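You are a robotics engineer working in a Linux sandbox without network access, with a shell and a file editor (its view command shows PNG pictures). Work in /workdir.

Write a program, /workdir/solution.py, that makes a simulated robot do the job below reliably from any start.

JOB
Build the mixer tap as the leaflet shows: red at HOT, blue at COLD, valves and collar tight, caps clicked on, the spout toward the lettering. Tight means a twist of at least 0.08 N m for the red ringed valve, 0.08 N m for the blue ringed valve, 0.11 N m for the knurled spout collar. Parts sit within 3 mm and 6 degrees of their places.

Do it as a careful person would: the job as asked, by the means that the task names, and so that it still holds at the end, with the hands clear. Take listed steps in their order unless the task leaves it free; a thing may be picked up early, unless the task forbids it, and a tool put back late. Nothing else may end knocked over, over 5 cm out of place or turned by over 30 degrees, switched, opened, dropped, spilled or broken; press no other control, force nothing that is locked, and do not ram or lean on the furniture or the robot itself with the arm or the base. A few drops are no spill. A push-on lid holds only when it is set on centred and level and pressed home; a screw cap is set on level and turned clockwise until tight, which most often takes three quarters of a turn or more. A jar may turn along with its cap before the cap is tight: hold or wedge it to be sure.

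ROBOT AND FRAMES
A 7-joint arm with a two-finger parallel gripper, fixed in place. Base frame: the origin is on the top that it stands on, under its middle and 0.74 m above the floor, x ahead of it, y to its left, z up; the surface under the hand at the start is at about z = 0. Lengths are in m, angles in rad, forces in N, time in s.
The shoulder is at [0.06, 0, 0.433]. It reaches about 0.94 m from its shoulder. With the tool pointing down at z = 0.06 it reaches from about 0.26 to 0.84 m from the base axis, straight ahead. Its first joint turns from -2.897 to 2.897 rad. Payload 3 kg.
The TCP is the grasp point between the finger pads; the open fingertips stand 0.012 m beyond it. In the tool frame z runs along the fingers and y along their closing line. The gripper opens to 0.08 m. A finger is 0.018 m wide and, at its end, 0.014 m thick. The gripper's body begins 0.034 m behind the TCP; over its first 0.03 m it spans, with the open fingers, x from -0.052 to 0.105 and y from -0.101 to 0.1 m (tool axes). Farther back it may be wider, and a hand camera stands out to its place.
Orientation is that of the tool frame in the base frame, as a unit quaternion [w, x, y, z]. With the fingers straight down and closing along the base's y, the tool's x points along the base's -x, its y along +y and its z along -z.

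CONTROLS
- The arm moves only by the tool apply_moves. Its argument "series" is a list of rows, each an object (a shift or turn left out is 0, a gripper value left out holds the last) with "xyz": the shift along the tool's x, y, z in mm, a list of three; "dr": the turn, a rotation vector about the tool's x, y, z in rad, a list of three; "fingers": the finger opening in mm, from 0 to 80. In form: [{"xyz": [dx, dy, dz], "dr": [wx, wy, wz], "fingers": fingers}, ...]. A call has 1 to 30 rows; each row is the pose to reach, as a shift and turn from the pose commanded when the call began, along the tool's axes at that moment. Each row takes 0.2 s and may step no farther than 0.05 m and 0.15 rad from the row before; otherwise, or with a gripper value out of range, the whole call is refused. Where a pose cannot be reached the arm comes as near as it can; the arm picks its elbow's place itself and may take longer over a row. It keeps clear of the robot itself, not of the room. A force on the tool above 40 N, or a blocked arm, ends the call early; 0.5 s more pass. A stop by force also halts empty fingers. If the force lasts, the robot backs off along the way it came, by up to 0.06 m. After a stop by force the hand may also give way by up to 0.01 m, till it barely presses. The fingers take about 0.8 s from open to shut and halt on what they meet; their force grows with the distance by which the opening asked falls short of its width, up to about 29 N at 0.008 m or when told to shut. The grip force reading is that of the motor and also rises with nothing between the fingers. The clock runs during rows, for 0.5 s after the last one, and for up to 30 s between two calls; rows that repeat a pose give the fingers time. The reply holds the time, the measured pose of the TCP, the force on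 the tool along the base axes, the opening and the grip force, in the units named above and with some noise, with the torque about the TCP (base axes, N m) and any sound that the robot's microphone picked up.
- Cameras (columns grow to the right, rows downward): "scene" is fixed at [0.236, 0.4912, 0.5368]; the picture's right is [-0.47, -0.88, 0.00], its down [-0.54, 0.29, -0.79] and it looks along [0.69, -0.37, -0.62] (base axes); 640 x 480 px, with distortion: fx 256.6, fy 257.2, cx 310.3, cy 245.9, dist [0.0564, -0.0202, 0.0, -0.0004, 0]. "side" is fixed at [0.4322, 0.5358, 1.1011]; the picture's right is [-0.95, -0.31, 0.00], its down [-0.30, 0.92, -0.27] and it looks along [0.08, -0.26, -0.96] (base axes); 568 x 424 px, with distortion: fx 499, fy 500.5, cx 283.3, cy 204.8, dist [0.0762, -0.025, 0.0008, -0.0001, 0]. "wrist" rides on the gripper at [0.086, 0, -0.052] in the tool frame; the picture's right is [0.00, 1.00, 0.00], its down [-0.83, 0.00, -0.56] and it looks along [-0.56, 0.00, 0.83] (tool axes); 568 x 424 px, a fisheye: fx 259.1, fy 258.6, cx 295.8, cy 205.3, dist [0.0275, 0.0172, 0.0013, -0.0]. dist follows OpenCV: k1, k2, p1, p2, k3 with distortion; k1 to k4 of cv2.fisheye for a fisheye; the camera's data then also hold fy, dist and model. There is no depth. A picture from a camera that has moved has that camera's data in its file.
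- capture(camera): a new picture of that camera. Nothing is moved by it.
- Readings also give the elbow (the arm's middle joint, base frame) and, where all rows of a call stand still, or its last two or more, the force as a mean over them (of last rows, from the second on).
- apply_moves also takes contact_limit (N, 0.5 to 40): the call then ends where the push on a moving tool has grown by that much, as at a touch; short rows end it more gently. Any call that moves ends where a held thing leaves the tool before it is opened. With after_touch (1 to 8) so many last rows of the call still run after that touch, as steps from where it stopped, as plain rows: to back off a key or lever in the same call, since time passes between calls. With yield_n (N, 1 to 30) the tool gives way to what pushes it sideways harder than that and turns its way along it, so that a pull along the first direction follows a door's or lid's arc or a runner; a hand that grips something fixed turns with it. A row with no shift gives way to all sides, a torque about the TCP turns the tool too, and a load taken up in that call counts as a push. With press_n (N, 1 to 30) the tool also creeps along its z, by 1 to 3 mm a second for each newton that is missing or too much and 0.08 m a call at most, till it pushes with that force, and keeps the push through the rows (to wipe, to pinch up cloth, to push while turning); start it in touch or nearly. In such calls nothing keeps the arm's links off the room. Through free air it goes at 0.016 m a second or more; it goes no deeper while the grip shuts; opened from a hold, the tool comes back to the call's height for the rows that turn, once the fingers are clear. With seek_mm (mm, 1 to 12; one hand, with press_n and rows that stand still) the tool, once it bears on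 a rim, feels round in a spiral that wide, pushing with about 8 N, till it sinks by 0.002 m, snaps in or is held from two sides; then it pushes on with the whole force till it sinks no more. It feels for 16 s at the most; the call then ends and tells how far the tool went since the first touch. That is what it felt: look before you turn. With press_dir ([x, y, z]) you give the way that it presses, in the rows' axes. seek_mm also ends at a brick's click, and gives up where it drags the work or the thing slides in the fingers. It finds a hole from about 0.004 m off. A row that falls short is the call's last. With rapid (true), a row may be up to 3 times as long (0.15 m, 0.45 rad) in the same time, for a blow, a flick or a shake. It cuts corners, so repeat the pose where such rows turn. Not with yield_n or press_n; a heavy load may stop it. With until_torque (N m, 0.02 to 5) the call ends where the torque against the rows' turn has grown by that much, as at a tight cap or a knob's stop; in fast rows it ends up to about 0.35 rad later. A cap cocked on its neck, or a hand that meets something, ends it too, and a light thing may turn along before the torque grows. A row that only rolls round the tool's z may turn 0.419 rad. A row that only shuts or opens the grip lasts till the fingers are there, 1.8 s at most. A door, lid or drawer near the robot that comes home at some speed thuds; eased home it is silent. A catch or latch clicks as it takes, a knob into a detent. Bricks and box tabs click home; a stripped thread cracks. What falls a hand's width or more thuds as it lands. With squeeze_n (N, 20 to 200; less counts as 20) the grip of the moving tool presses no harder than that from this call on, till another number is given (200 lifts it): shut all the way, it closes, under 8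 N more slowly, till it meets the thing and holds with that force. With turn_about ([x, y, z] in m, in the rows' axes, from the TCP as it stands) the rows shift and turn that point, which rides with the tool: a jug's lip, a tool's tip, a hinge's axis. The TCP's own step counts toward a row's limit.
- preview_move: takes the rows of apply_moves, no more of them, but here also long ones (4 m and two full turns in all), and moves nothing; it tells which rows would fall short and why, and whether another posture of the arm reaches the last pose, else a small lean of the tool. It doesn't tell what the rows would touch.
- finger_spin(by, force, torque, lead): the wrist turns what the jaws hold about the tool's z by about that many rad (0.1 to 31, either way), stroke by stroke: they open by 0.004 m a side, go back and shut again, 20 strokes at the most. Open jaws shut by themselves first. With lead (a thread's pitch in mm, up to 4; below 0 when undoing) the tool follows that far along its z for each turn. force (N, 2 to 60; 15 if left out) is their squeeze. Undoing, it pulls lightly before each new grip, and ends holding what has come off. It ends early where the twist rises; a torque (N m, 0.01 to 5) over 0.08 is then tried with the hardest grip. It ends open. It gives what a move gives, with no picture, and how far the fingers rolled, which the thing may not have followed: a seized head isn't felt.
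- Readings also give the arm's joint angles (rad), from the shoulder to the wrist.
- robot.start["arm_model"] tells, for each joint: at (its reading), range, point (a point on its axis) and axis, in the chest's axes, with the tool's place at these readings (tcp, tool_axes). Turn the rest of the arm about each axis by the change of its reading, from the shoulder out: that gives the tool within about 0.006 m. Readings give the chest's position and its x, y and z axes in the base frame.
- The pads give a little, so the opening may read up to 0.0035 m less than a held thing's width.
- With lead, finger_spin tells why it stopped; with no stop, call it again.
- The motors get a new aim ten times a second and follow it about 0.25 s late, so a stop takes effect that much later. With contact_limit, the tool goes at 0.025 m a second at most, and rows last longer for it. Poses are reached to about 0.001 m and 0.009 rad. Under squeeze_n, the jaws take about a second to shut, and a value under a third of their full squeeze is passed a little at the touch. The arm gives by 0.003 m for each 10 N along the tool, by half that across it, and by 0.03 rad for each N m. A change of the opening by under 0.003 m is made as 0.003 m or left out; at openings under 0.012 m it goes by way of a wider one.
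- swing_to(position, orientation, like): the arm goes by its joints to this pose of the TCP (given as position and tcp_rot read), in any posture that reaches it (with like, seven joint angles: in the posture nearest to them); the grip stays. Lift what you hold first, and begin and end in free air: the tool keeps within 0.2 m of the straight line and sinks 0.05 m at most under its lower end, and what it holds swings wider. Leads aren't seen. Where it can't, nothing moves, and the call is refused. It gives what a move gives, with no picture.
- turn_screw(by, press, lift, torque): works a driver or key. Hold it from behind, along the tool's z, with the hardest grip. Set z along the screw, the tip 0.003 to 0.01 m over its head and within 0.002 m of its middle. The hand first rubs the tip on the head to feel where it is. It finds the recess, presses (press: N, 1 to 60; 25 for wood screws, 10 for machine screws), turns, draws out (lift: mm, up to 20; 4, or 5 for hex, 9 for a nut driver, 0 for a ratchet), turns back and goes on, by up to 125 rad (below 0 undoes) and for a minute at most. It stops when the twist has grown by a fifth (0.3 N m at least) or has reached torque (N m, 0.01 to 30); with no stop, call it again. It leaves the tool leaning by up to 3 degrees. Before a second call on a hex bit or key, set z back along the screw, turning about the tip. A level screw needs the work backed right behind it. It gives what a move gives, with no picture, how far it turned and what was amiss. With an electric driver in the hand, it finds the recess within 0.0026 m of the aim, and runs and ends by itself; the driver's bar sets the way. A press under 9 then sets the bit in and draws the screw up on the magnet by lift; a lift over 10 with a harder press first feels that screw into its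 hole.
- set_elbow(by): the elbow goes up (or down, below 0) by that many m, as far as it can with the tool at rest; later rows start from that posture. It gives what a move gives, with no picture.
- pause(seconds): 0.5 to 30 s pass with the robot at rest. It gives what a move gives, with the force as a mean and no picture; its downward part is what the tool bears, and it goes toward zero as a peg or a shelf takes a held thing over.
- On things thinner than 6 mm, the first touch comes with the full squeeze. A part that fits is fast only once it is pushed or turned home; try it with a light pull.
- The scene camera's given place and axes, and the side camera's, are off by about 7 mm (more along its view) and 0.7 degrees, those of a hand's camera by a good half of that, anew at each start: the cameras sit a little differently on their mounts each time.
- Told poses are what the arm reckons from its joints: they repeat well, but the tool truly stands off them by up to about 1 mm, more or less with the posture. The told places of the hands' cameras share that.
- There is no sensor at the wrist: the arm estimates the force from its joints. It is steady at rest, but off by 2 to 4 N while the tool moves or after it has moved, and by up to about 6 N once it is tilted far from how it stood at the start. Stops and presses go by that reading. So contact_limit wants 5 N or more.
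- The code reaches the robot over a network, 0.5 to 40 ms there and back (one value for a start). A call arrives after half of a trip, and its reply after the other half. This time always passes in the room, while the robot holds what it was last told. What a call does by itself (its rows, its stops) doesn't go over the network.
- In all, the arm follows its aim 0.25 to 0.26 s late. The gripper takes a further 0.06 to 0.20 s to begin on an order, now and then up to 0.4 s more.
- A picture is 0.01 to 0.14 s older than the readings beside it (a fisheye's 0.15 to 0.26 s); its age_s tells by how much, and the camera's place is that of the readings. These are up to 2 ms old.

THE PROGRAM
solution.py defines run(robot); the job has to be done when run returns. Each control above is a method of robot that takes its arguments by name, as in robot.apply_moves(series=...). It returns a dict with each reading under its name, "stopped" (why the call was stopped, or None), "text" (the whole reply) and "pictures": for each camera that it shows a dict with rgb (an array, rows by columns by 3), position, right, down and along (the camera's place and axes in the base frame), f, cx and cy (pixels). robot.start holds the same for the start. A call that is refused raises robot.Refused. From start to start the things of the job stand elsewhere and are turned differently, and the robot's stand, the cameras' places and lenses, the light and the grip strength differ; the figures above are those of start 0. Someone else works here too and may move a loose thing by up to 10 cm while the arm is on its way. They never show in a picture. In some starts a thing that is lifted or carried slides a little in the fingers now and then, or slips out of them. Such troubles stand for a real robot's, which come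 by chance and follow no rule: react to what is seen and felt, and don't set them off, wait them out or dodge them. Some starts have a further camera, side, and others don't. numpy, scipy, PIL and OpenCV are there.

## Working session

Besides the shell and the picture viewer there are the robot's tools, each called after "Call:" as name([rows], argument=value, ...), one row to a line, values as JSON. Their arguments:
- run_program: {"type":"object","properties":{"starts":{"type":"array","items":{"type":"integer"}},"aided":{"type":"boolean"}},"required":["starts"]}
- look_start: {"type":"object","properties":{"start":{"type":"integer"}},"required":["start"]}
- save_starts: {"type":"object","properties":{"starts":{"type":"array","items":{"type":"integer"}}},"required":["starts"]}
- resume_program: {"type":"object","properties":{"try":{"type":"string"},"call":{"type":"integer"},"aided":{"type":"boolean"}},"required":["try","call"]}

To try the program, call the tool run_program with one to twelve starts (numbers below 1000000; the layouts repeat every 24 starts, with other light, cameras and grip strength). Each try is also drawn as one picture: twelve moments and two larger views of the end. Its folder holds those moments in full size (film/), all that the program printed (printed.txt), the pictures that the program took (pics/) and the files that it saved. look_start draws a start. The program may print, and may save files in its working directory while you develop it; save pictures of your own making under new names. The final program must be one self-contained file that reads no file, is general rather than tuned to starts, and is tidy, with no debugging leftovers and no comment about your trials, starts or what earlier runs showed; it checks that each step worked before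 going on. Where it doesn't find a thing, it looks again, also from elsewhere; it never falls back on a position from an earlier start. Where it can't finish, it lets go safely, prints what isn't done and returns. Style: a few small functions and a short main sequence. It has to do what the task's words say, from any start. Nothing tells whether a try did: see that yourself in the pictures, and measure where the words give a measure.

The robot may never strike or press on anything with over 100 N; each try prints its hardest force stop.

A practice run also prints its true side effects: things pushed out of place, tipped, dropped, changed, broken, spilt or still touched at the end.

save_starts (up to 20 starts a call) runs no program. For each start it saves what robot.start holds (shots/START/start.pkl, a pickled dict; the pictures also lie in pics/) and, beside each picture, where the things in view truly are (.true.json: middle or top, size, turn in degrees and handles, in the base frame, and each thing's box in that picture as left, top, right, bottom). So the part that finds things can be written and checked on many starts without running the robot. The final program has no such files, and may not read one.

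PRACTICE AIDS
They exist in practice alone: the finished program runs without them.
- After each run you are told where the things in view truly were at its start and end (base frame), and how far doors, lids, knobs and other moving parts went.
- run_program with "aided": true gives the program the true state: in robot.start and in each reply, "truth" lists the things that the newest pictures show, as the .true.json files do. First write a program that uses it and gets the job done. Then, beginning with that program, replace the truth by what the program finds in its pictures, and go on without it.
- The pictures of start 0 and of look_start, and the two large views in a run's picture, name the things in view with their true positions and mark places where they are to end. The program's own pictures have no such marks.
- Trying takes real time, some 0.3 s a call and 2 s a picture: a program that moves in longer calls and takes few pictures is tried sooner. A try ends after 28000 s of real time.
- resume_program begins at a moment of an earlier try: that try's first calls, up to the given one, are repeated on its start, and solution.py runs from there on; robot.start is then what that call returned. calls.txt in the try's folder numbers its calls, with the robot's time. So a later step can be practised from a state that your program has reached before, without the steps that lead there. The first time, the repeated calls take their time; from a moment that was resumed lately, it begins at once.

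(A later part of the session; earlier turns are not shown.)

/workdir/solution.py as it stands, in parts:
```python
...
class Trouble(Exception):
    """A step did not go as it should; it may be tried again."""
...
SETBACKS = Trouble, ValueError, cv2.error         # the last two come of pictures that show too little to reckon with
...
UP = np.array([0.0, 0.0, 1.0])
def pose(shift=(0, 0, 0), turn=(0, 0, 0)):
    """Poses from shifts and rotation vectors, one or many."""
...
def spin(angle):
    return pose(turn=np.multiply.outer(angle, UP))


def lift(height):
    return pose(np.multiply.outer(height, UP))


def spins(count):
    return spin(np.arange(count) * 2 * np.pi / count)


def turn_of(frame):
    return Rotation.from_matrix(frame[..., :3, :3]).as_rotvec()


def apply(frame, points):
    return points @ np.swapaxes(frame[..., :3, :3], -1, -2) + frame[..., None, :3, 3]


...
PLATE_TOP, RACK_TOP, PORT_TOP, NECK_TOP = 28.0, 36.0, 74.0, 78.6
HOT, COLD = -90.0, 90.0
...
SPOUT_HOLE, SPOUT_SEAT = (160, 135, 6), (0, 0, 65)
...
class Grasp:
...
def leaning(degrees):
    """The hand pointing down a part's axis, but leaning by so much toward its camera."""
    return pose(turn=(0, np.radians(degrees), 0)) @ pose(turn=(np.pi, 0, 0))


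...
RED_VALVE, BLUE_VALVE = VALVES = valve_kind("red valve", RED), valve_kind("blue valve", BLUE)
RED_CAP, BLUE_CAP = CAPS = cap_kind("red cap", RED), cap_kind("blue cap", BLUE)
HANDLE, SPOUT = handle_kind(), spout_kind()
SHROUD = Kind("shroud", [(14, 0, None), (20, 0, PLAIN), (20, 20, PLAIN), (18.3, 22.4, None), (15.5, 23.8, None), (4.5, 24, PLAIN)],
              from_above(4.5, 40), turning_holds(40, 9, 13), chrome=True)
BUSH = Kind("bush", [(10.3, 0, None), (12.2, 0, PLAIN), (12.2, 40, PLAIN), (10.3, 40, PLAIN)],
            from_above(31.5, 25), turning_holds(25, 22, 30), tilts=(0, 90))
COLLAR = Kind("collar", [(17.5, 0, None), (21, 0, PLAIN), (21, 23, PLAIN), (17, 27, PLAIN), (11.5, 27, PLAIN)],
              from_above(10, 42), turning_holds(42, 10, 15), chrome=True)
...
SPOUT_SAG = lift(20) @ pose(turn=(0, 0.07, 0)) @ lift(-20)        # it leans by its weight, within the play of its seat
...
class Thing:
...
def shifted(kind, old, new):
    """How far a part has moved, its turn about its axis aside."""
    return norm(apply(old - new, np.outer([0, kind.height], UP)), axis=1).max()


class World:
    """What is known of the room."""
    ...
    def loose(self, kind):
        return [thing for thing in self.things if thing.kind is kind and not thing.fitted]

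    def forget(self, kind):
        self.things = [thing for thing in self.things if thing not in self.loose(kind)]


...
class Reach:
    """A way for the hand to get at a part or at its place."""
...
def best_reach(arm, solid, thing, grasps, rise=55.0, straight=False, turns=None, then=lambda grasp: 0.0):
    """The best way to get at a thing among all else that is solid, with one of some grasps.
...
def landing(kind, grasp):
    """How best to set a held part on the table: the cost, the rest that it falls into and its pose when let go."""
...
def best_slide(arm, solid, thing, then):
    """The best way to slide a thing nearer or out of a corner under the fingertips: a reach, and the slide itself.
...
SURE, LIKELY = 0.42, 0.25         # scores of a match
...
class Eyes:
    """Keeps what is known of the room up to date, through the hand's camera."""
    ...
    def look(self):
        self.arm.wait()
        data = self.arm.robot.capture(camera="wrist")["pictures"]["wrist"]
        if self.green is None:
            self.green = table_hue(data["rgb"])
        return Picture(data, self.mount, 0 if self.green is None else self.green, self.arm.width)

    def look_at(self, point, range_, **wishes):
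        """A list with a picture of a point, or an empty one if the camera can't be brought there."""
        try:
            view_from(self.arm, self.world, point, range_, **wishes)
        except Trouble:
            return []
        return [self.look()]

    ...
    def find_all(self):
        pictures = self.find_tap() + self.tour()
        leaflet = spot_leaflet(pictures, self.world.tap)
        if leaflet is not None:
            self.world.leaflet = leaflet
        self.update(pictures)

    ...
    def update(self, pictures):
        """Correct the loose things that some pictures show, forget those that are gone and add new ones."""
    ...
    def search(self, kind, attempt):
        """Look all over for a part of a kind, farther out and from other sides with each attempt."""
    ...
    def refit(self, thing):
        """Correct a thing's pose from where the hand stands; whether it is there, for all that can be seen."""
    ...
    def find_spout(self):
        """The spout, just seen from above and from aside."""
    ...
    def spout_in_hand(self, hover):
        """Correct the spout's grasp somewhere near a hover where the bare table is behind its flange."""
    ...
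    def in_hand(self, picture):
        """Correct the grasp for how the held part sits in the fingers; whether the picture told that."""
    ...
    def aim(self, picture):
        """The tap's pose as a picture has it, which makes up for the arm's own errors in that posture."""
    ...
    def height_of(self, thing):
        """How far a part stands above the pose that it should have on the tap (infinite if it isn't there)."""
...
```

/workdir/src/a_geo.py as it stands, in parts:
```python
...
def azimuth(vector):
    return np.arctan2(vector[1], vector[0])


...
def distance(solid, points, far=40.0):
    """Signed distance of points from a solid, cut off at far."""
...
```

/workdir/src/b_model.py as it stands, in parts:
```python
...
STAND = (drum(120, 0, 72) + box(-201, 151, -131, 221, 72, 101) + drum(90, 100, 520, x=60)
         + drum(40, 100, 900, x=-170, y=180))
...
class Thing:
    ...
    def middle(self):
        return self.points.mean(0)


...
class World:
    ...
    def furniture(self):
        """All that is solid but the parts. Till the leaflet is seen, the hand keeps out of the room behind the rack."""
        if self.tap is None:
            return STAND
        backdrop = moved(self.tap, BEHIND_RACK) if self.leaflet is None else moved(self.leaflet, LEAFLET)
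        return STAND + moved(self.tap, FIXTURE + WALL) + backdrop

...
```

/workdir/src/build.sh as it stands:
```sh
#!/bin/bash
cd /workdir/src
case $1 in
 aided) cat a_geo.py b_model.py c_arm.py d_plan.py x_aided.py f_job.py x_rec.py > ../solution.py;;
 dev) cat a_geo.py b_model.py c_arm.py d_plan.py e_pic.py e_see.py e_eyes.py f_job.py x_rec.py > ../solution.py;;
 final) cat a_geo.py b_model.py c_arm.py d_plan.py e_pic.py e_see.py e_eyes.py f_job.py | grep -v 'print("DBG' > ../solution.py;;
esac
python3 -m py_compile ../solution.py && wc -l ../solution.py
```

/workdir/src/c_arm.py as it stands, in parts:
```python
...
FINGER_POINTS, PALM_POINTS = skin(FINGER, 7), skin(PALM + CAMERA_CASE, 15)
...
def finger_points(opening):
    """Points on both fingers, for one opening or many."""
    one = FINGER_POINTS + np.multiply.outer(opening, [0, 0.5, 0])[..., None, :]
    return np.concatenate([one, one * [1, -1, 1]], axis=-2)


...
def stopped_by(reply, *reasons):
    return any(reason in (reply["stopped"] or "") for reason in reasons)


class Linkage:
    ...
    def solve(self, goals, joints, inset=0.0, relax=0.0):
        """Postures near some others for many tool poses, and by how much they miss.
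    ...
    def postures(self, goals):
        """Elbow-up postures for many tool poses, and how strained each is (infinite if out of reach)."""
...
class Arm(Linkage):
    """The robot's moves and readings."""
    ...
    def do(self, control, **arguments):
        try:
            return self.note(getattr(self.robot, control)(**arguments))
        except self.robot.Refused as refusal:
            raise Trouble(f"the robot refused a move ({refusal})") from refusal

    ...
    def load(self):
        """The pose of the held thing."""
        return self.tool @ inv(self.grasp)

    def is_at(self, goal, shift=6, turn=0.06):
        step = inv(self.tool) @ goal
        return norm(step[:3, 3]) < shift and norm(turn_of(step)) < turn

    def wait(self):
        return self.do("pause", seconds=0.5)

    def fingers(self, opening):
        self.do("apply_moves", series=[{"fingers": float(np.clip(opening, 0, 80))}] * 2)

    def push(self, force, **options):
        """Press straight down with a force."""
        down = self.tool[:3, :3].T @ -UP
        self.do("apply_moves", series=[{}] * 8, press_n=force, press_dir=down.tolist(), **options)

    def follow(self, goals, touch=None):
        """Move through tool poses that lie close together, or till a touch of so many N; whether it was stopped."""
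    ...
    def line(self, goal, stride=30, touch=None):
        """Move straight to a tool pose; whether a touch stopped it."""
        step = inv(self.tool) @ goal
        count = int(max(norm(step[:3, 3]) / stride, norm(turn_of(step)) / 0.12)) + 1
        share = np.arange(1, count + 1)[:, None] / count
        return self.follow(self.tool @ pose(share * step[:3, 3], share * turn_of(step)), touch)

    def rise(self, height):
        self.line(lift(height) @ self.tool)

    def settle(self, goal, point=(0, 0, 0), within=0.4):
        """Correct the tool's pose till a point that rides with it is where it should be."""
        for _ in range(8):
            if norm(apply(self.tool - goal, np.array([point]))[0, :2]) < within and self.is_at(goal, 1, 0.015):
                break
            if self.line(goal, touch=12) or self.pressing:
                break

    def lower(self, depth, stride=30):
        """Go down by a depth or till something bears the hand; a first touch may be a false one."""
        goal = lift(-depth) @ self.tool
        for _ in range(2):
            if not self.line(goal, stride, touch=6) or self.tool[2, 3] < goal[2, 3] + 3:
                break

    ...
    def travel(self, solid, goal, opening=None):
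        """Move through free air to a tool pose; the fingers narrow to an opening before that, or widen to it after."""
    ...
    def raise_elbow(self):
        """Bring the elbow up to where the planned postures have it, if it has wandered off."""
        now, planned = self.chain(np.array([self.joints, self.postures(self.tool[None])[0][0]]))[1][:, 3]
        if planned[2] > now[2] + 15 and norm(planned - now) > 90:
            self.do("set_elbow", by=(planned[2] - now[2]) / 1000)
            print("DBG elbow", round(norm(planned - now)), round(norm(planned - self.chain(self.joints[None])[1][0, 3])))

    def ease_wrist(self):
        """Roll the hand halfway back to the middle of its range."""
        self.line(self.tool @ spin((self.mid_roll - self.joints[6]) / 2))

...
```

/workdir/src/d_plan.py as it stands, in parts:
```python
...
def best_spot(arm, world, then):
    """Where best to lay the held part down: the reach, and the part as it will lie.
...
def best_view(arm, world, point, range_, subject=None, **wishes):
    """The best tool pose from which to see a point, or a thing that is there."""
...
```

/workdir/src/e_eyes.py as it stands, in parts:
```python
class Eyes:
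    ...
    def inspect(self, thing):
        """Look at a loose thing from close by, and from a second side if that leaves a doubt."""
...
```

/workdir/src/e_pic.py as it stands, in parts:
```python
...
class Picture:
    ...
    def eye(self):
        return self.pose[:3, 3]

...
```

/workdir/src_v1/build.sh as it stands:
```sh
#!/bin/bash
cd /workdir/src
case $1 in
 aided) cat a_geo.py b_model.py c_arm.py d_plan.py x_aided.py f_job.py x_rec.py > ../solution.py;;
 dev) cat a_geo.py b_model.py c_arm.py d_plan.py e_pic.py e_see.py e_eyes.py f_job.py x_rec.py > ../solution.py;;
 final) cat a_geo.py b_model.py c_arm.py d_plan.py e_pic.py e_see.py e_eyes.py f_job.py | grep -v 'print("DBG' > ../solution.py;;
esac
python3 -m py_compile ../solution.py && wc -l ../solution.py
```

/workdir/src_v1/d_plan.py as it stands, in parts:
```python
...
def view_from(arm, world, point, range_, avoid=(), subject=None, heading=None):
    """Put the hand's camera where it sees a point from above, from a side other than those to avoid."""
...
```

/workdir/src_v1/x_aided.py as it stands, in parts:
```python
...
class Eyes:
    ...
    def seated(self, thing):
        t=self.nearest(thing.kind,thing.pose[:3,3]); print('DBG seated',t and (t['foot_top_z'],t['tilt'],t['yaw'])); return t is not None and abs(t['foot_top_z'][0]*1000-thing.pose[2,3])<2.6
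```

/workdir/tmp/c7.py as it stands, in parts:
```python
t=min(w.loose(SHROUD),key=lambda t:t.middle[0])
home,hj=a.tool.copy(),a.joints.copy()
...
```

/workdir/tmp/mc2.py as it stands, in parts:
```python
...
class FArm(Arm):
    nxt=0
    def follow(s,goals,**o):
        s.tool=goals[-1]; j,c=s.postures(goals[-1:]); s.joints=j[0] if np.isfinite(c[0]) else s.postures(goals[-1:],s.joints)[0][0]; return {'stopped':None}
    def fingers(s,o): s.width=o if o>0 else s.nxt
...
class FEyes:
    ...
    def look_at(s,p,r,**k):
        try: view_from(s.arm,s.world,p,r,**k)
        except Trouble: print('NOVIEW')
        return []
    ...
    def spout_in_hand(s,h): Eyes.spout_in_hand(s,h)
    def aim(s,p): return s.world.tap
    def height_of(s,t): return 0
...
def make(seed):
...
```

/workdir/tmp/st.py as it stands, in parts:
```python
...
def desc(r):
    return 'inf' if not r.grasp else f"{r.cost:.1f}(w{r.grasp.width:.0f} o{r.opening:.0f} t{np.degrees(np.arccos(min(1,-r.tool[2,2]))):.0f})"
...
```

```bash
cd /workdir && cat > src/f_job.py <<'EOF'


# ---------------------------------------------------------------- the job

@dataclass(eq=False)
class Step:
    """A part and where it goes; the heights are those of its foot."""
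    kind: Kind
    x: float
    clear: float                  # it passes over all that is there
    entry: float                  # it meets its seat
    rest: float                   # it has slid on as far as it goes by itself
    home: float                   # it is screwed or pressed home
    torque: float = 0.0           # N m, well over the least that counts as tight
    y: float = 0.0
    turn: float = 0.0

    def __str__(self):
        return self.kind.name + {HOT: " at HOT", COLD: " at COLD"}.get(self.x, "")


STAGES = [[Step(RED_VALVE, HOT, 74, 74, 60, 54, 0.16), Step(BLUE_VALVE, COLD, 74, 74, 60, 54, 0.16)],
          [Step(SHROUD, x, 123, 102, 74, 74) for x in (HOT, COLD)],
          [Step(HANDLE, x, 123, 123, 98, 98) for x in (HOT, COLD)],
          [Step(RED_CAP, HOT, 123, 123, 118, 116), Step(BLUE_CAP, COLD, 123, 123, 118, 116)],
          [Step(BUSH, 0, 79, 79, 51, 50)],
          [Step(COLLAR, 0, 90, 90, 74, 68, 0.22)],
          [Step(SPOUT, 0, 95, 95, 65, 65, turn=-np.pi / 2)]]
SPOUT_TO_RACK = Step(SPOUT, SPOUT_HOLE[0], RACK_TOP, RACK_TOP, SPOUT_HOLE[2], SPOUT_HOLE[2], y=SPOUT_HOLE[1])
PITCH = 2.0                       # of the threads
BACK_OFF = lift(-34)              # takes the fingers off the spout


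class Mover:
    """Finds the loose parts, grips them and moves them about."""

    def __init__(self, robot):
        self.arm, self.world = Arm(robot), World()
        self.eyes = Eyes(self.arm, self.world)

    def find(self, step):
        """A loose part for a step, just seen from close by."""
        def liking(thing):
            return thing.score > SURE, step.x * (inv(world.tap) @ thing.pose)[0, 3]

        world = self.world
        for attempt in range(4):
            for _ in range(4):
                thing = max(world.loose(step.kind), key=liking, default=None)
                if thing is None:
                    break
                self.eyes.inspect(thing)
                if thing in world.loose(step.kind):
                    return thing
            self.eyes.search(step.kind, attempt)
        raise Trouble(f"the {step.kind.name} is nowhere to be seen")

    def holding(self, thing, *without):
        """The best reach for a part that is only to be moved, or to be turned toward its handiest rest."""
        solid = self.world.solid(thing, *without)
        if thing.upright or not thing.rank:
            return best_reach(self.arm, solid, thing, thing.kind.grasps if thing.upright else thing.kind.holds)
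        return best_reach(self.arm, solid, thing, thing.kind.holds,
                          then=lambda grasp: landing(thing.kind, grasp)[0] / 2.5 - 8 * (thing.rank - 1))

    def approach(self, thing, reach):
        """Go to a reach's hover and look; the shift by which the thing lies off its planned place."""
        planned, allowed = replace(thing), 14 if thing.kind is SPOUT else 4
        self.arm.travel(self.world.solid(), reach.hover, reach.opening)
        if not self.eyes.refit(thing) or shifted(thing.kind, planned.pose, thing.pose) > allowed:
            raise Trouble(f"the {thing.kind.name} is not where it was")
        return pose(thing.middle - planned.middle) if thing.kind.symmetry > 1 else thing.pose @ inv(planned.pose)

    def close_on(self, tool, width):
        """Bring the fingers to a tool pose and shut them; whether they then hold something of a width."""
        arm = self.arm
        if not arm.line(tool, touch=9) or arm.is_at(tool, 2.5):
            arm.settle(tool, within=0.7)
        if arm.pressing or not arm.is_at(tool, 2.5):
            return False
        arm.fingers(0)
        return -6 < arm.width - width < 2.5

    def grip(self, thing, reach):
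        """Shut the fingers on a thing; the hover that they came from."""
        arm, shift = self.arm, self.approach(thing, reach)
        arm.settle(shift @ reach.hover, within=0.7)
        held = self.close_on(shift @ reach.tool, reach.grasp.width)
        print("DBG grip", thing.kind.name, round(arm.width, 1), reach.grasp.width, "cost", round(reach.cost, 1), "tilt", round(np.degrees(np.arccos(min(1, -arm.tool[2, 2])))), np.round(arm.joints, 1))
        if not held:
            arm.fingers(reach.opening)
            arm.line(shift @ reach.hover)
            raise Trouble(f"the fingers did not get round the {thing.kind.name}")
        arm.grasp = inv(thing.pose) @ arm.tool
        if abs(arm.grasp[2, 1]) < 0.5:      # shutting across the part, the fingers centre it between them
            centre = [*reach.grasp.tool[:2, 3] * (thing.kind is SPOUT), arm.grasp[2, 3], 1]
            arm.grasp = arm.grasp @ pose((0, inv(arm.grasp)[1] @ centre, 0))
        arm.held, arm.held_width = thing, arm.width
        self.world.things.remove(thing)
        return shift @ reach.hover

    def take(self, thing, reach):
        """Grip a thing and lift it."""
        hover = self.grip(thing, reach)
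        self.arm.rise(5)
        self.arm.line(lift(5) @ hover)
        if thing.kind is not SPOUT:
            self.eyes.in_hand(self.eyes.look())

    def let_go(self, opening, away):
        """Open the fingers and move the hand away; the thing that it held."""
        arm, thing = self.arm, self.arm.held
        thing.pose, arm.held = arm.load, None
        self.world.things.append(thing)
        arm.fingers(opening)
        arm.line(away)
        return thing

    def set_aside(self, then=lambda thing: 0.0):
        """Lay the held thing on a free spot; what it will cost to grip it there is told by then(thing)."""
        arm, kind = self.arm, self.arm.held.kind
        reach, laid = best_spot(arm, self.world, then)
        arm.travel(self.world.solid(), reach.hover)
        self.eyes.in_hand(self.eyes.look())
        hand = apply(arm.tool, np.vstack([finger_points(arm.width), PALM_POINTS])) - 2 * UP
        arm.lower(np.vstack([apply(arm.load, kind.points), hand])[:, 2].min())
        print("DBG laid", kind.name, np.round(laid.middle), round(np.degrees(np.arccos(arm.load[2, 2]))), round(apply(arm.load, kind.points)[:, 2].min(), 1))
        self.let_go(reach.opening, reach.hover).pose = laid.pose

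    def slide(self, thing, reach, move):
        """Drag a thing along the table under the shut fingertips."""
        arm, shift = self.arm, self.approach(thing, reach)
        tool = shift @ reach.tool
        arm.settle(lift(6) @ tool, within=0.7)
        arm.line(lift(-9) @ tool, stride=2, touch=5)
        if abs(arm.tool[2, 3] - tool[2, 3]) < 4:
            arm.rise(-2.5)
            arm.line(shift @ move @ inv(shift) @ arm.tool, stride=1.5, touch=16)
            thing.pose = move @ thing.pose
        print("DBG slid", np.round(arm.tool[:3, 3] - tool[:3, 3], 1), np.round((move @ tool - tool)[:3, 3], 1))
        arm.rise(40)


class Fetcher(Mover):
    """Gets each part into the hand in such a way that it can be fitted."""

    def seat(self, step, height):
        return self.world.tap @ pose((step.x, step.y, height), step.turn * UP)

    def placing(self, step, grasp, *without):
        """The best reach that sets a part on its seat with a grasp. The spout may go in askew, to be swivelled."""
        def hemmed_in(reach):
            return step.kind is SPOUT and self.arm.costs(solid, reach.tool[None] @ BACK_OFF, reach.opening)[0] == np.inf

        solid = self.world.solid(*without)
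        for turn in sorted(np.arange(-3, 3.1, 0.5), key=abs) if step.kind is SPOUT else (0,):
            part = Thing(step.kind, self.seat(step, step.rest) @ spin(turn))
            reach = best_reach(self.arm, solid, part, [grasp], step.clear + 22 - step.rest, straight=True)
            if reach.grasp and not hemmed_in(reach):
                return replace(reach, cost=reach.cost + 6 * abs(turn))
        return Reach()

    def picking(self, step, thing, *without):
        """The best reach for a part with a grasp that it can be fitted with."""
        solid = self.world.solid(thing, *without)
        return best_reach(self.arm, solid, thing, thing.kind.grasps, straight=thing.kind is SPOUT,
                          then=lambda grasp: self.placing(step, Grasp(grasp.tool, grasp.width), thing, *without).cost)

    def effort(self, step, thing, *without):
        """What the first grip on a part will cost."""
        direct = thing.upright or thing.kind is SPOUT
        return (self.picking(step, thing, *without) if direct else self.holding(thing, *without)).cost

    def move_neighbour(self, step, thing, cost):
        """Set a neighbour of a thing aside, if that brings the cost of gripping it well down; whether it did."""
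        others = [other for other in self.world.things if not (other is thing or other.fitted or other.kind is SPOUT)]
        for other in sorted(others, key=lambda other: norm(other.middle - thing.middle))[:2]:
            if self.effort(step, thing, other) < min(cost - 3, 6):
                self.eyes.update(self.eyes.look_at(other.middle, 150, subject=other))
                hold = self.holding(other)
                if other in self.world.things and hold.cost < min(cost - 3, 7):
                    self.take(other, hold)
                    self.set_aside()
                    return True
        return False

    def make_room(self, step, thing, cost):
        """Move a neighbour away or slide the thing out, if that beats the cost of gripping it now; whether it did."""
        if self.move_neighbour(step, thing, cost):
            return True
        if thing.kind in VALVES and abs(thing.pose[2, 2]) > 0.1:
            return False
        slide_cost, reach, move = best_slide(self.arm, self.world.solid(thing), thing,
                                             then=lambda slid: self.effort(step, slid, thing))
        print("DBG slide plan", round(slide_cost, 1))
        if slide_cost + 1 < cost:
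            self.slide(thing, reach, move)
        return slide_cost + 1 < cost

    def fetch(self, step, patience):
        """Get the step's part into the hand, ready to be fitted, by moves that cost no more than the patience."""
        for _ in range(6):
            thing = self.find(step)
            pick, hold = self.picking(step, thing), Reach() if thing.upright else self.holding(thing)
            print("DBG plan", round(pick.cost, 1), round(hold.cost, 1))
            if pick.cost < min(hold.cost + 6, 9):
                return self.take(thing, pick)
            if hold.cost > 6 and self.make_room(step, thing, min(pick.cost, hold.cost, patience)):
                continue
            if pick.cost < min(hold.cost + 6, patience):
                return self.take(thing, pick)
            if hold.cost > patience:
                break
            self.take(thing, hold)
            self.set_aside(lambda laid: (self.holding(laid) if laid.rank else self.picking(step, laid)).cost)
        raise Trouble(f"there is no room to grip the {step.kind.name}")


class Fitter(Fetcher):
    """Fits the parts to the tap."""

    def __init__(self, robot):
        super().__init__(robot)
        self.seated = {}          # the part that each step has put on

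    def line_up(self, step):
        """Bring the held part over its seat: the reach, and the seat as seen there (None if the part has shifted)."""
        arm, eyes = self.arm, self.eyes
        reach = self.placing(step, Grasp(arm.grasp, arm.width + 1.5))
        if not reach.grasp:
            raise Trouble(f"the {step.kind.name} cannot be fitted the way it is held")
        if step.kind is SPOUT:
            eyes.spout_in_hand(reach.hover)
        arm.travel(self.world.solid(), reach.hover @ inv(reach.grasp.tool) @ arm.grasp)
        picture = eyes.look()
        if step.kind is not SPOUT:
            eyes.in_hand(picture)
        if shifted(step.kind, inv(reach.grasp.tool), inv(arm.grasp)) > (15 if step.kind is SPOUT else 4):
            return reach, None
        return reach, eyes.aim(picture) @ reach.tool @ inv(reach.grasp.tool)

    def lower_onto(self, step, seat, attempt):
        """Lower the held part onto a seat, feeling round for it in later attempts; whether it went all the way."""
        arm, is_spout = self.arm, step.kind is SPOUT
        if is_spout:
            seat = pose(2.6 * max(attempt - 1, 0) ** 0.5 * spin(2.4 * attempt)[:3, 0]) @ seat
        for height in sorted({step.clear, step.entry}, reverse=True):
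            arm.settle(lift(height + 4 - step.rest) @ seat @ arm.grasp, inv(arm.grasp)[:3, 3])
        arm.lower(arm.load[2, 3] - seat[2, 3] + (4 if is_spout else 1.5), stride=3)
        print("DBG foot", np.round(inv(seat)[:3] @ arm.load[:, 3], 1), "tilt", round(np.degrees(np.arccos(min(1, -arm.tool[2, 2])))), np.round(arm.joints, 1))
        if not is_spout:
            if attempt and arm.load[2, 3] > seat[2, 3] + 2.5:
                arm.push(9, seek_mm=3)
                print("DBG seek", np.round(inv(seat)[:3] @ arm.load[:, 3], 1))
            self.eyes.in_hand(self.eyes.look())
        return -4.5 < arm.load[2, 3] - seat[2, 3] < (14 if is_spout else 2.5)

    def insert(self, step):
        """Set the held part on its seat; the reach that it went in by."""
        for attempt in range(12 if step.kind is SPOUT else 5):
            self.arm.heard = ""
            reach, seat = self.line_up(step)
            if seat is not None:
                if self.lower_onto(step, seat, attempt):
                    return reach
                self.arm.rise(step.clear + 22 - self.arm.load[2, 3])
        raise Trouble(f"the {step.kind.name} does not go on")

    def click(self, step):
        """Press the held cap on, unless it was heard to snap as it was set on."""
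        for force in (14, 22, 30):
            if "snap" not in self.arm.heard:
                self.arm.push(force)
        print("DBG heard", self.arm.heard, round(self.arm.load[2, 3], 1))
        if "snap" not in self.arm.heard:
            raise Trouble(f"the {step.kind.name} does not click on")

    def put_on(self, step):
        """Set the held part on its seat and let go of it."""
        reach = self.insert(step)
        if step.kind in CAPS:
            self.click(step)
        thing = self.let_go(reach.opening, lift(20 * (step.kind in VALVES)) @ reach.hover)
        thing.pose, thing.fitted = reach.tool @ inv(reach.grasp.tool), True
        return thing

    def screw(self, step, tool, width):
        """Turn what stands between the open fingers at a tool pose down its thread; whether it got tight."""
        arm, sunk = self.arm, 0.0
        for _ in range(6):
            arm.settle(lift(-sunk) @ tool)
            if not arm.is_at(lift(-sunk) @ tool, 3):
                break
            reply = arm.do("finger_spin", by=11, force=15, torque=step.torque, lead=PITCH)
            print("DBG spin", reply.get("fingers rolled"), reply.get("strokes"), reply["stopped"], np.round(arm.tool[2, 3] - tool[2, 3] + step.rest, 1), np.round(arm.joints, 1))
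            if arm.width < width + 3:
                arm.fingers(width + 14)
            if stopped_by(reply, "torque asked"):
                return True
            sunk = min(sunk + PITCH * reply.get("fingers rolled", 0) / (2 * np.pi), step.rest - step.home)
            arm.ease_wrist()
            arm.line(lift(-sunk) @ tool)
            arm.raise_elbow()
        return False

    def tighten(self, step, thing):
        """Screw a part that stands on its thread down tight, from where the hand has most room for its strokes."""
        arm, solid = self.arm, self.world.solid(thing)
        height, width = (29, 42) if step.kind is COLLAR else (36.5, 24)
        tools = lift(height) @ self.seat(step, step.rest) @ spins(24) @ leaning(0)
        costs = sum(np.minimum(arm.costs(solid, lift(step.home - step.rest) @ tools @ spin(roll), width + 14), 30)
                    for roll in (-1.4, -0.7, 0, 0.7, 1.4))
        tool = tools[np.argmin(costs + 4 * abs(arm.postures(tools)[0][:, 6] - arm.mid_roll))]
        arm.travel(self.world.solid(), lift(40) @ tool, opening=width + 14)
        tool = self.eyes.aim(self.eyes.look()) @ tool
        arm.line(tool, touch=9)
        tight = self.screw(step, tool, width)
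        arm.rise(46)
        if not tight:
            raise Trouble(f"the {step.kind.name} does not get tight")

    def stand_spout(self, step):
        """Set the held spout in its hole and draw the hand back."""
        reach = self.insert(step)
        self.let_go(reach.opening, self.arm.tool @ BACK_OFF).pose = reach.tool @ inv(reach.grasp.tool) @ SPOUT_SAG

    def swivel(self, spout, seat, angle):
        """Turn the seated spout by an angle."""
        arm, solid = self.arm, self.world.solid(spout)
        arc = seat @ spin(np.linspace(0, angle, 12)) @ inv(seat)
        reach = best_reach(arm, solid, spout, SPOUT.holds, straight=True,
                           then=lambda grasp: arm.costs(solid, arc @ spout.pose @ grasp.tool, 36).max())
        if not reach.grasp:
            raise Trouble("there is no room to swivel the spout")
        self.grip(spout, reach)
        arm.follow(arc @ arm.tool)
        self.let_go(reach.opening, lift(40) @ arm.tool)

    def fit_spout(self, step):
        """Set the spout in the tap, and swivel it till it is seen to point at the lettering."""
        seat = self.seat(step, step.home)
        for _ in range(14):
            spout = self.eyes.find_spout()
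            place = inv(seat) @ spout.pose
            print("DBG swivel", round(-np.degrees(azimuth(place[:, 0])), 1), np.round(place[:3, 3], 1), np.round(np.degrees(turn_of(place)), 1))
            if not spout.upright or norm(place[:2, 3]) > 12 or place[2, 3] > 3:
                reach = self.picking(step, spout)
                if reach.grasp:
                    self.take(spout, reach)
                    self.stand_spout(step)
                elif spout.upright or not self.make_room(step, spout, np.inf):
                    raise Trouble("the spout lies where it cannot be gripped")
            elif abs(azimuth(place[:, 0])) > 0.03:
                self.swivel(spout, seat, np.clip(-azimuth(place[:, 0]), -0.8, 0.8))
            else:
                return
        raise Trouble("the spout does not point at the lettering")

    def fit(self, step, patience):
        """Do a step, or what is left of it, and see that the part is home."""
        print("DBG ==", step, self.arm.wait()["clock"])
        if step.kind is SPOUT:
            return self.fit_spout(step)
        if step not in self.seated:
            self.fetch(step, patience)
            self.seated[step] = self.put_on(step)
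        thing = self.seated[step]
        if step.torque:
            self.tighten(step, thing)
        thing.pose = lift(step.home - thing.pose[2, 3]) @ thing.pose
        proud = self.eyes.height_of(thing)
        if proud > 2.2:
            thing.pose, thing.fitted = lift(min(proud, 15)) @ thing.pose, False
            del self.seated[step]
            raise Trouble(f"the {step} is not home")

    def recover(self):
        """Get the hand empty and clear."""
        arm = self.arm
        if arm.held:
            arm.rise(55)
            if arm.held.kind is SPOUT:
                self.stand_spout(SPOUT_TO_RACK)
            else:
                self.set_aside()
        arm.fingers(arm.width + 14)
        arm.rise(30)

    def build(self, todo):
        """Do the steps of one stage, the one whose part is easiest to get at first, and strike each off when done."""
        def awkwardness(step):
            return min((self.holding(thing).cost for thing in self.world.loose(step.kind)), default=np.inf)

        todo.sort(key=awkwardness)
        failures = 0
        while todo:
            try:
                if failures:
                    self.recover()
                self.fit(todo[0], patience=12 if failures < 2 else 40)
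                todo.pop(0)
                failures = 0
            except SETBACKS as trouble:
                print("DBG fault", __import__("traceback").format_exc()) if not isinstance(trouble, Trouble) else 0
                failures += 1
                if failures == 8:
                    raise
                print("Trying again:", trouble)
                self.world.upset.add(todo[0].kind)
                if failures % 3 == 0 and todo[0].kind is not SPOUT:
                    self.world.forget(todo[0].kind)
                todo.reverse()


def run(robot):
    fitter, stages = Fitter(robot), [list(stage) for stage in STAGES]
    try:
        fitter.eyes.find_all()
        for stage in stages:
            fitter.build(stage)
        print("The tap is built.")
    except SETBACKS as trouble:
        print(f"Stopped: {trouble}. Not done:", ", ".join(str(step) for stage in stages for step in stage))
        with contextlib.suppress(*SETBACKS):
            fitter.recover()
EOF
awk 'length>120 && !/DBG/ {print FILENAME": "FNR}' src/[a-f]_*.py; cp solution.py tmp/solution_056.py; src/build.sh final; python3 -m pyflakes solution.py 2>&1 | head; src/build.sh dev; diff <(sed -n '/def follow/,/def settle/p' src_bak_056/c_arm.py) <(sed -n '/def follow/,/def settle/p' src/c_arm.py); cat tmp/vt.py | head -40
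```

```text
1994 ../solution.py
python3.13: No module named pyflakes
2055 ../solution.py
1,2c1,3
<     def follow(self, goals, **options):
<         """Move through tool poses that lie close together; the reply of the last call."""
---
>     def follow(self, goals, touch=None):
>         """Move through tool poses that lie close together, or till a touch of so many N; whether it was stopped."""
>         options = {"contact_limit": touch} if touch else {}
4,5c5,6
<             steps = inv(self.tool) @ goals[first:first + 30]
<             rows = [{"xyz": step[:3, 3].tolist(), "dr": turn_of(step).tolist()} for step in steps]
---
>             part = goals[first:first + 30]
>             rows = [{"xyz": step[:3, 3].tolist(), "dr": turn_of(step).tolist()} for step in inv(self.tool) @ part]
7c8
<             if "contact_limit" not in options and any(word in (reply["stopped"] or "") for word in ("passed its limit", "blocked")):
---
>             if not touch and stopped_by(reply, "passed its limit", "blocked"):
9,11c10,12
<             if reply["stopped"] or norm((self.tool - goals[first:first + 30][-1])[:3, 3]) > 8:
<                 break
<         return reply
---
>             if reply["stopped"] or norm((self.tool - part[-1])[:3, 3]) > 8:
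>                 return bool(reply["stopped"])
>         return False
13,14c14,15
<     def line(self, goal, stride=30, **options):
<         """Move straight to a tool pose."""
---
>     def line(self, goal, stride=30, touch=None):
>         """Move straight to a tool pose; whether a touch stopped it."""
18c19,22
<         return self.follow(self.tool @ pose(share * step[:3, 3], share * turn_of(step)), **options)
---
>         return self.follow(self.tool @ pose(share * step[:3, 3], share * turn_of(step)), touch)
> 
>     def rise(self, height):
>         self.line(lift(height) @ self.tool)
import sys,time,types,pickle
sys.path.insert(0,'/workdir/tmp')
import data,vis,lay
def load_src(*names):
    exec(''.join(open(f'/workdir/src/{n}.py').read() for n in names),globals())
load_src('a_geo','b_model','c_arm','d_plan','e_pic')
NAMES={'red ringed valve':RED_VALVE,'blue ringed valve':BLUE_VALVE,'valve shroud':SHROUD,'cross handle':HANDLE,'red handle cap':RED_CAP,'blue handle cap':BLUE_CAP,'spout bush':BUSH,'knurled spout collar':COLLAR,'swan neck spout':SPOUT}
def true_tap(s):
    c,R,yaw,T=lay.layout(s%24); return pose(np.round(c*100)*10,np.round(yaw/(np.pi/4))*np.pi/4*UP)
def overlay(pic,marks,c,size=80,px=240,text=''):
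    f=dict(pic.lens); f['position']=pic.eye/1000; f['right'],f['down'],f['along']=pic.pose[:3,:3].T
    al=c-pic.eye; al/=norm(al); ex=np.cross(al,UP); ex=ex/norm(ex) if norm(ex)>.2 else f['right']; ey=np.cross(al,ex)
    im=vis.warp(f,c/1000,ex,ey,size/1000*1.0001,size/1000*1.0001,size/px/1000).copy()
    if len(marks):
      d=marks[:,0]-pic.eye; q=pic.eye+d*((c-pic.eye)@al/(d@al))[:,None]-c
      for u,v in zip(q@ex,q@ey): cv2.circle(im,(int((u/size*px+px/2-.5)*8),int((v/size*px+px/2-.5)*8)),5,(0,255,255),-1,cv2.LINE_AA,3)
    cv2.putText(im,text,(3,14),0,.45,(255,255,0),1,cv2.LINE_AA); return im
```

```bash
cd /workdir/tmp && python3 - <<'EOF'
s=open('mc2.py').read()
s=s.replace("""    def follow(s,goals,**o):
        s.tool=goals[-1]; j,c=s.postures(goals[-1:]); s.joints=j[0] if np.isfinite(c[0]) else s.postures(goals[-1:],s.joints)[0][0]; return {'stopped':None}""","""    def follow(s,goals,touch=None):
        s.tool=goals[-1]; j,c=s.postures(goals[-1:]); s.joints=j[0] if np.isfinite(c[0]) else s.solve(goals[-1:],s.joints[None].copy())[0][0]; return False""")
s=s.replace("view_from(s.arm","best_view(s.arm").replace("def aim(s,p): return s.world.tap","def aim(s,p): return np.eye(4)\n    def inspect(s,t): Eyes.inspect(s,t)")
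open('mc2.py','w').write(s)
EOF
(timeout 500 python3 mc2.py 0 5 > /tmp/m1.txt 2>&1 &) ; timeout 500 python3 mc2.py 5 10; sleep 20; cat /tmp/m1.txt
```

```text
5 16 ok 30 grips 13 slides 1 worst 6.6 noview 0 
6 10 ok 27 grips 13 slides 1 worst 4.7 noview 0 
7 22 ok 29 grips 13 slides 0 worst 3.8 noview 0 
8 17 ok 29 grips 13 slides 0 worst 4.9 noview 0 
9 10 ok 32 grips 13 slides 1 worst 3.0 noview 0 
0 20 ok 22 grips 13 slides 0 worst 3.2 noview 0 
1 11 ok 25 grips 12 slides 0 worst 6.3 noview 0 
2 20 ok 25 grips 13 slides 1 worst 4.1 noview 0 
3 19 FAIL  bush 0Trouble('the bush is nowhere to be seen') 32 grips 9 slides 0 worst 7.2 noview 0 {'there is no room to grip the bush', 'the bush is nowhere to be seen'}
4 17 ok 32 grips 14 slides 2 worst 3.7 noview 0 
```

```bash
cd /workdir/tmp && cat > q1.py <<'EOF'
from mc2 import *
F,s=make(3); w=F.world
b=w.loose(BUSH)[0]; print('bush base',np.round(b.middle),'tap frame',np.round(apply(inv(w.tap),b.middle[None])[0]), 'tap',np.round(w.tap[:2,3]),np.degrees(azimuth(w.tap[:,0])))
print('leaf',np.round((inv(w.tap)@w.leaflet)[:2,3]))
w.things=[t for t in w.things if t is b or t.kind is SPOUT]
st=STAGES[4][0]
print(desc(F.picking(st,b)),desc(F.holding(b)))
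c,r,m=best_slide(F.arm,w.solid(b),b,lambda slid:F.effort(st,slid,b)); print(c)
print(distance(STAND,b.points,200).min(), distance(w.furniture(),b.points,200).min())
EOF
python3 q1.py
```

```text
bush base [248. 864.  20.] tap frame [-455.  -64.   20.] tap [312. 409.] -89.99999999999999
leaf [-88. 209.]
inf inf
inf
200.0 200.0
```

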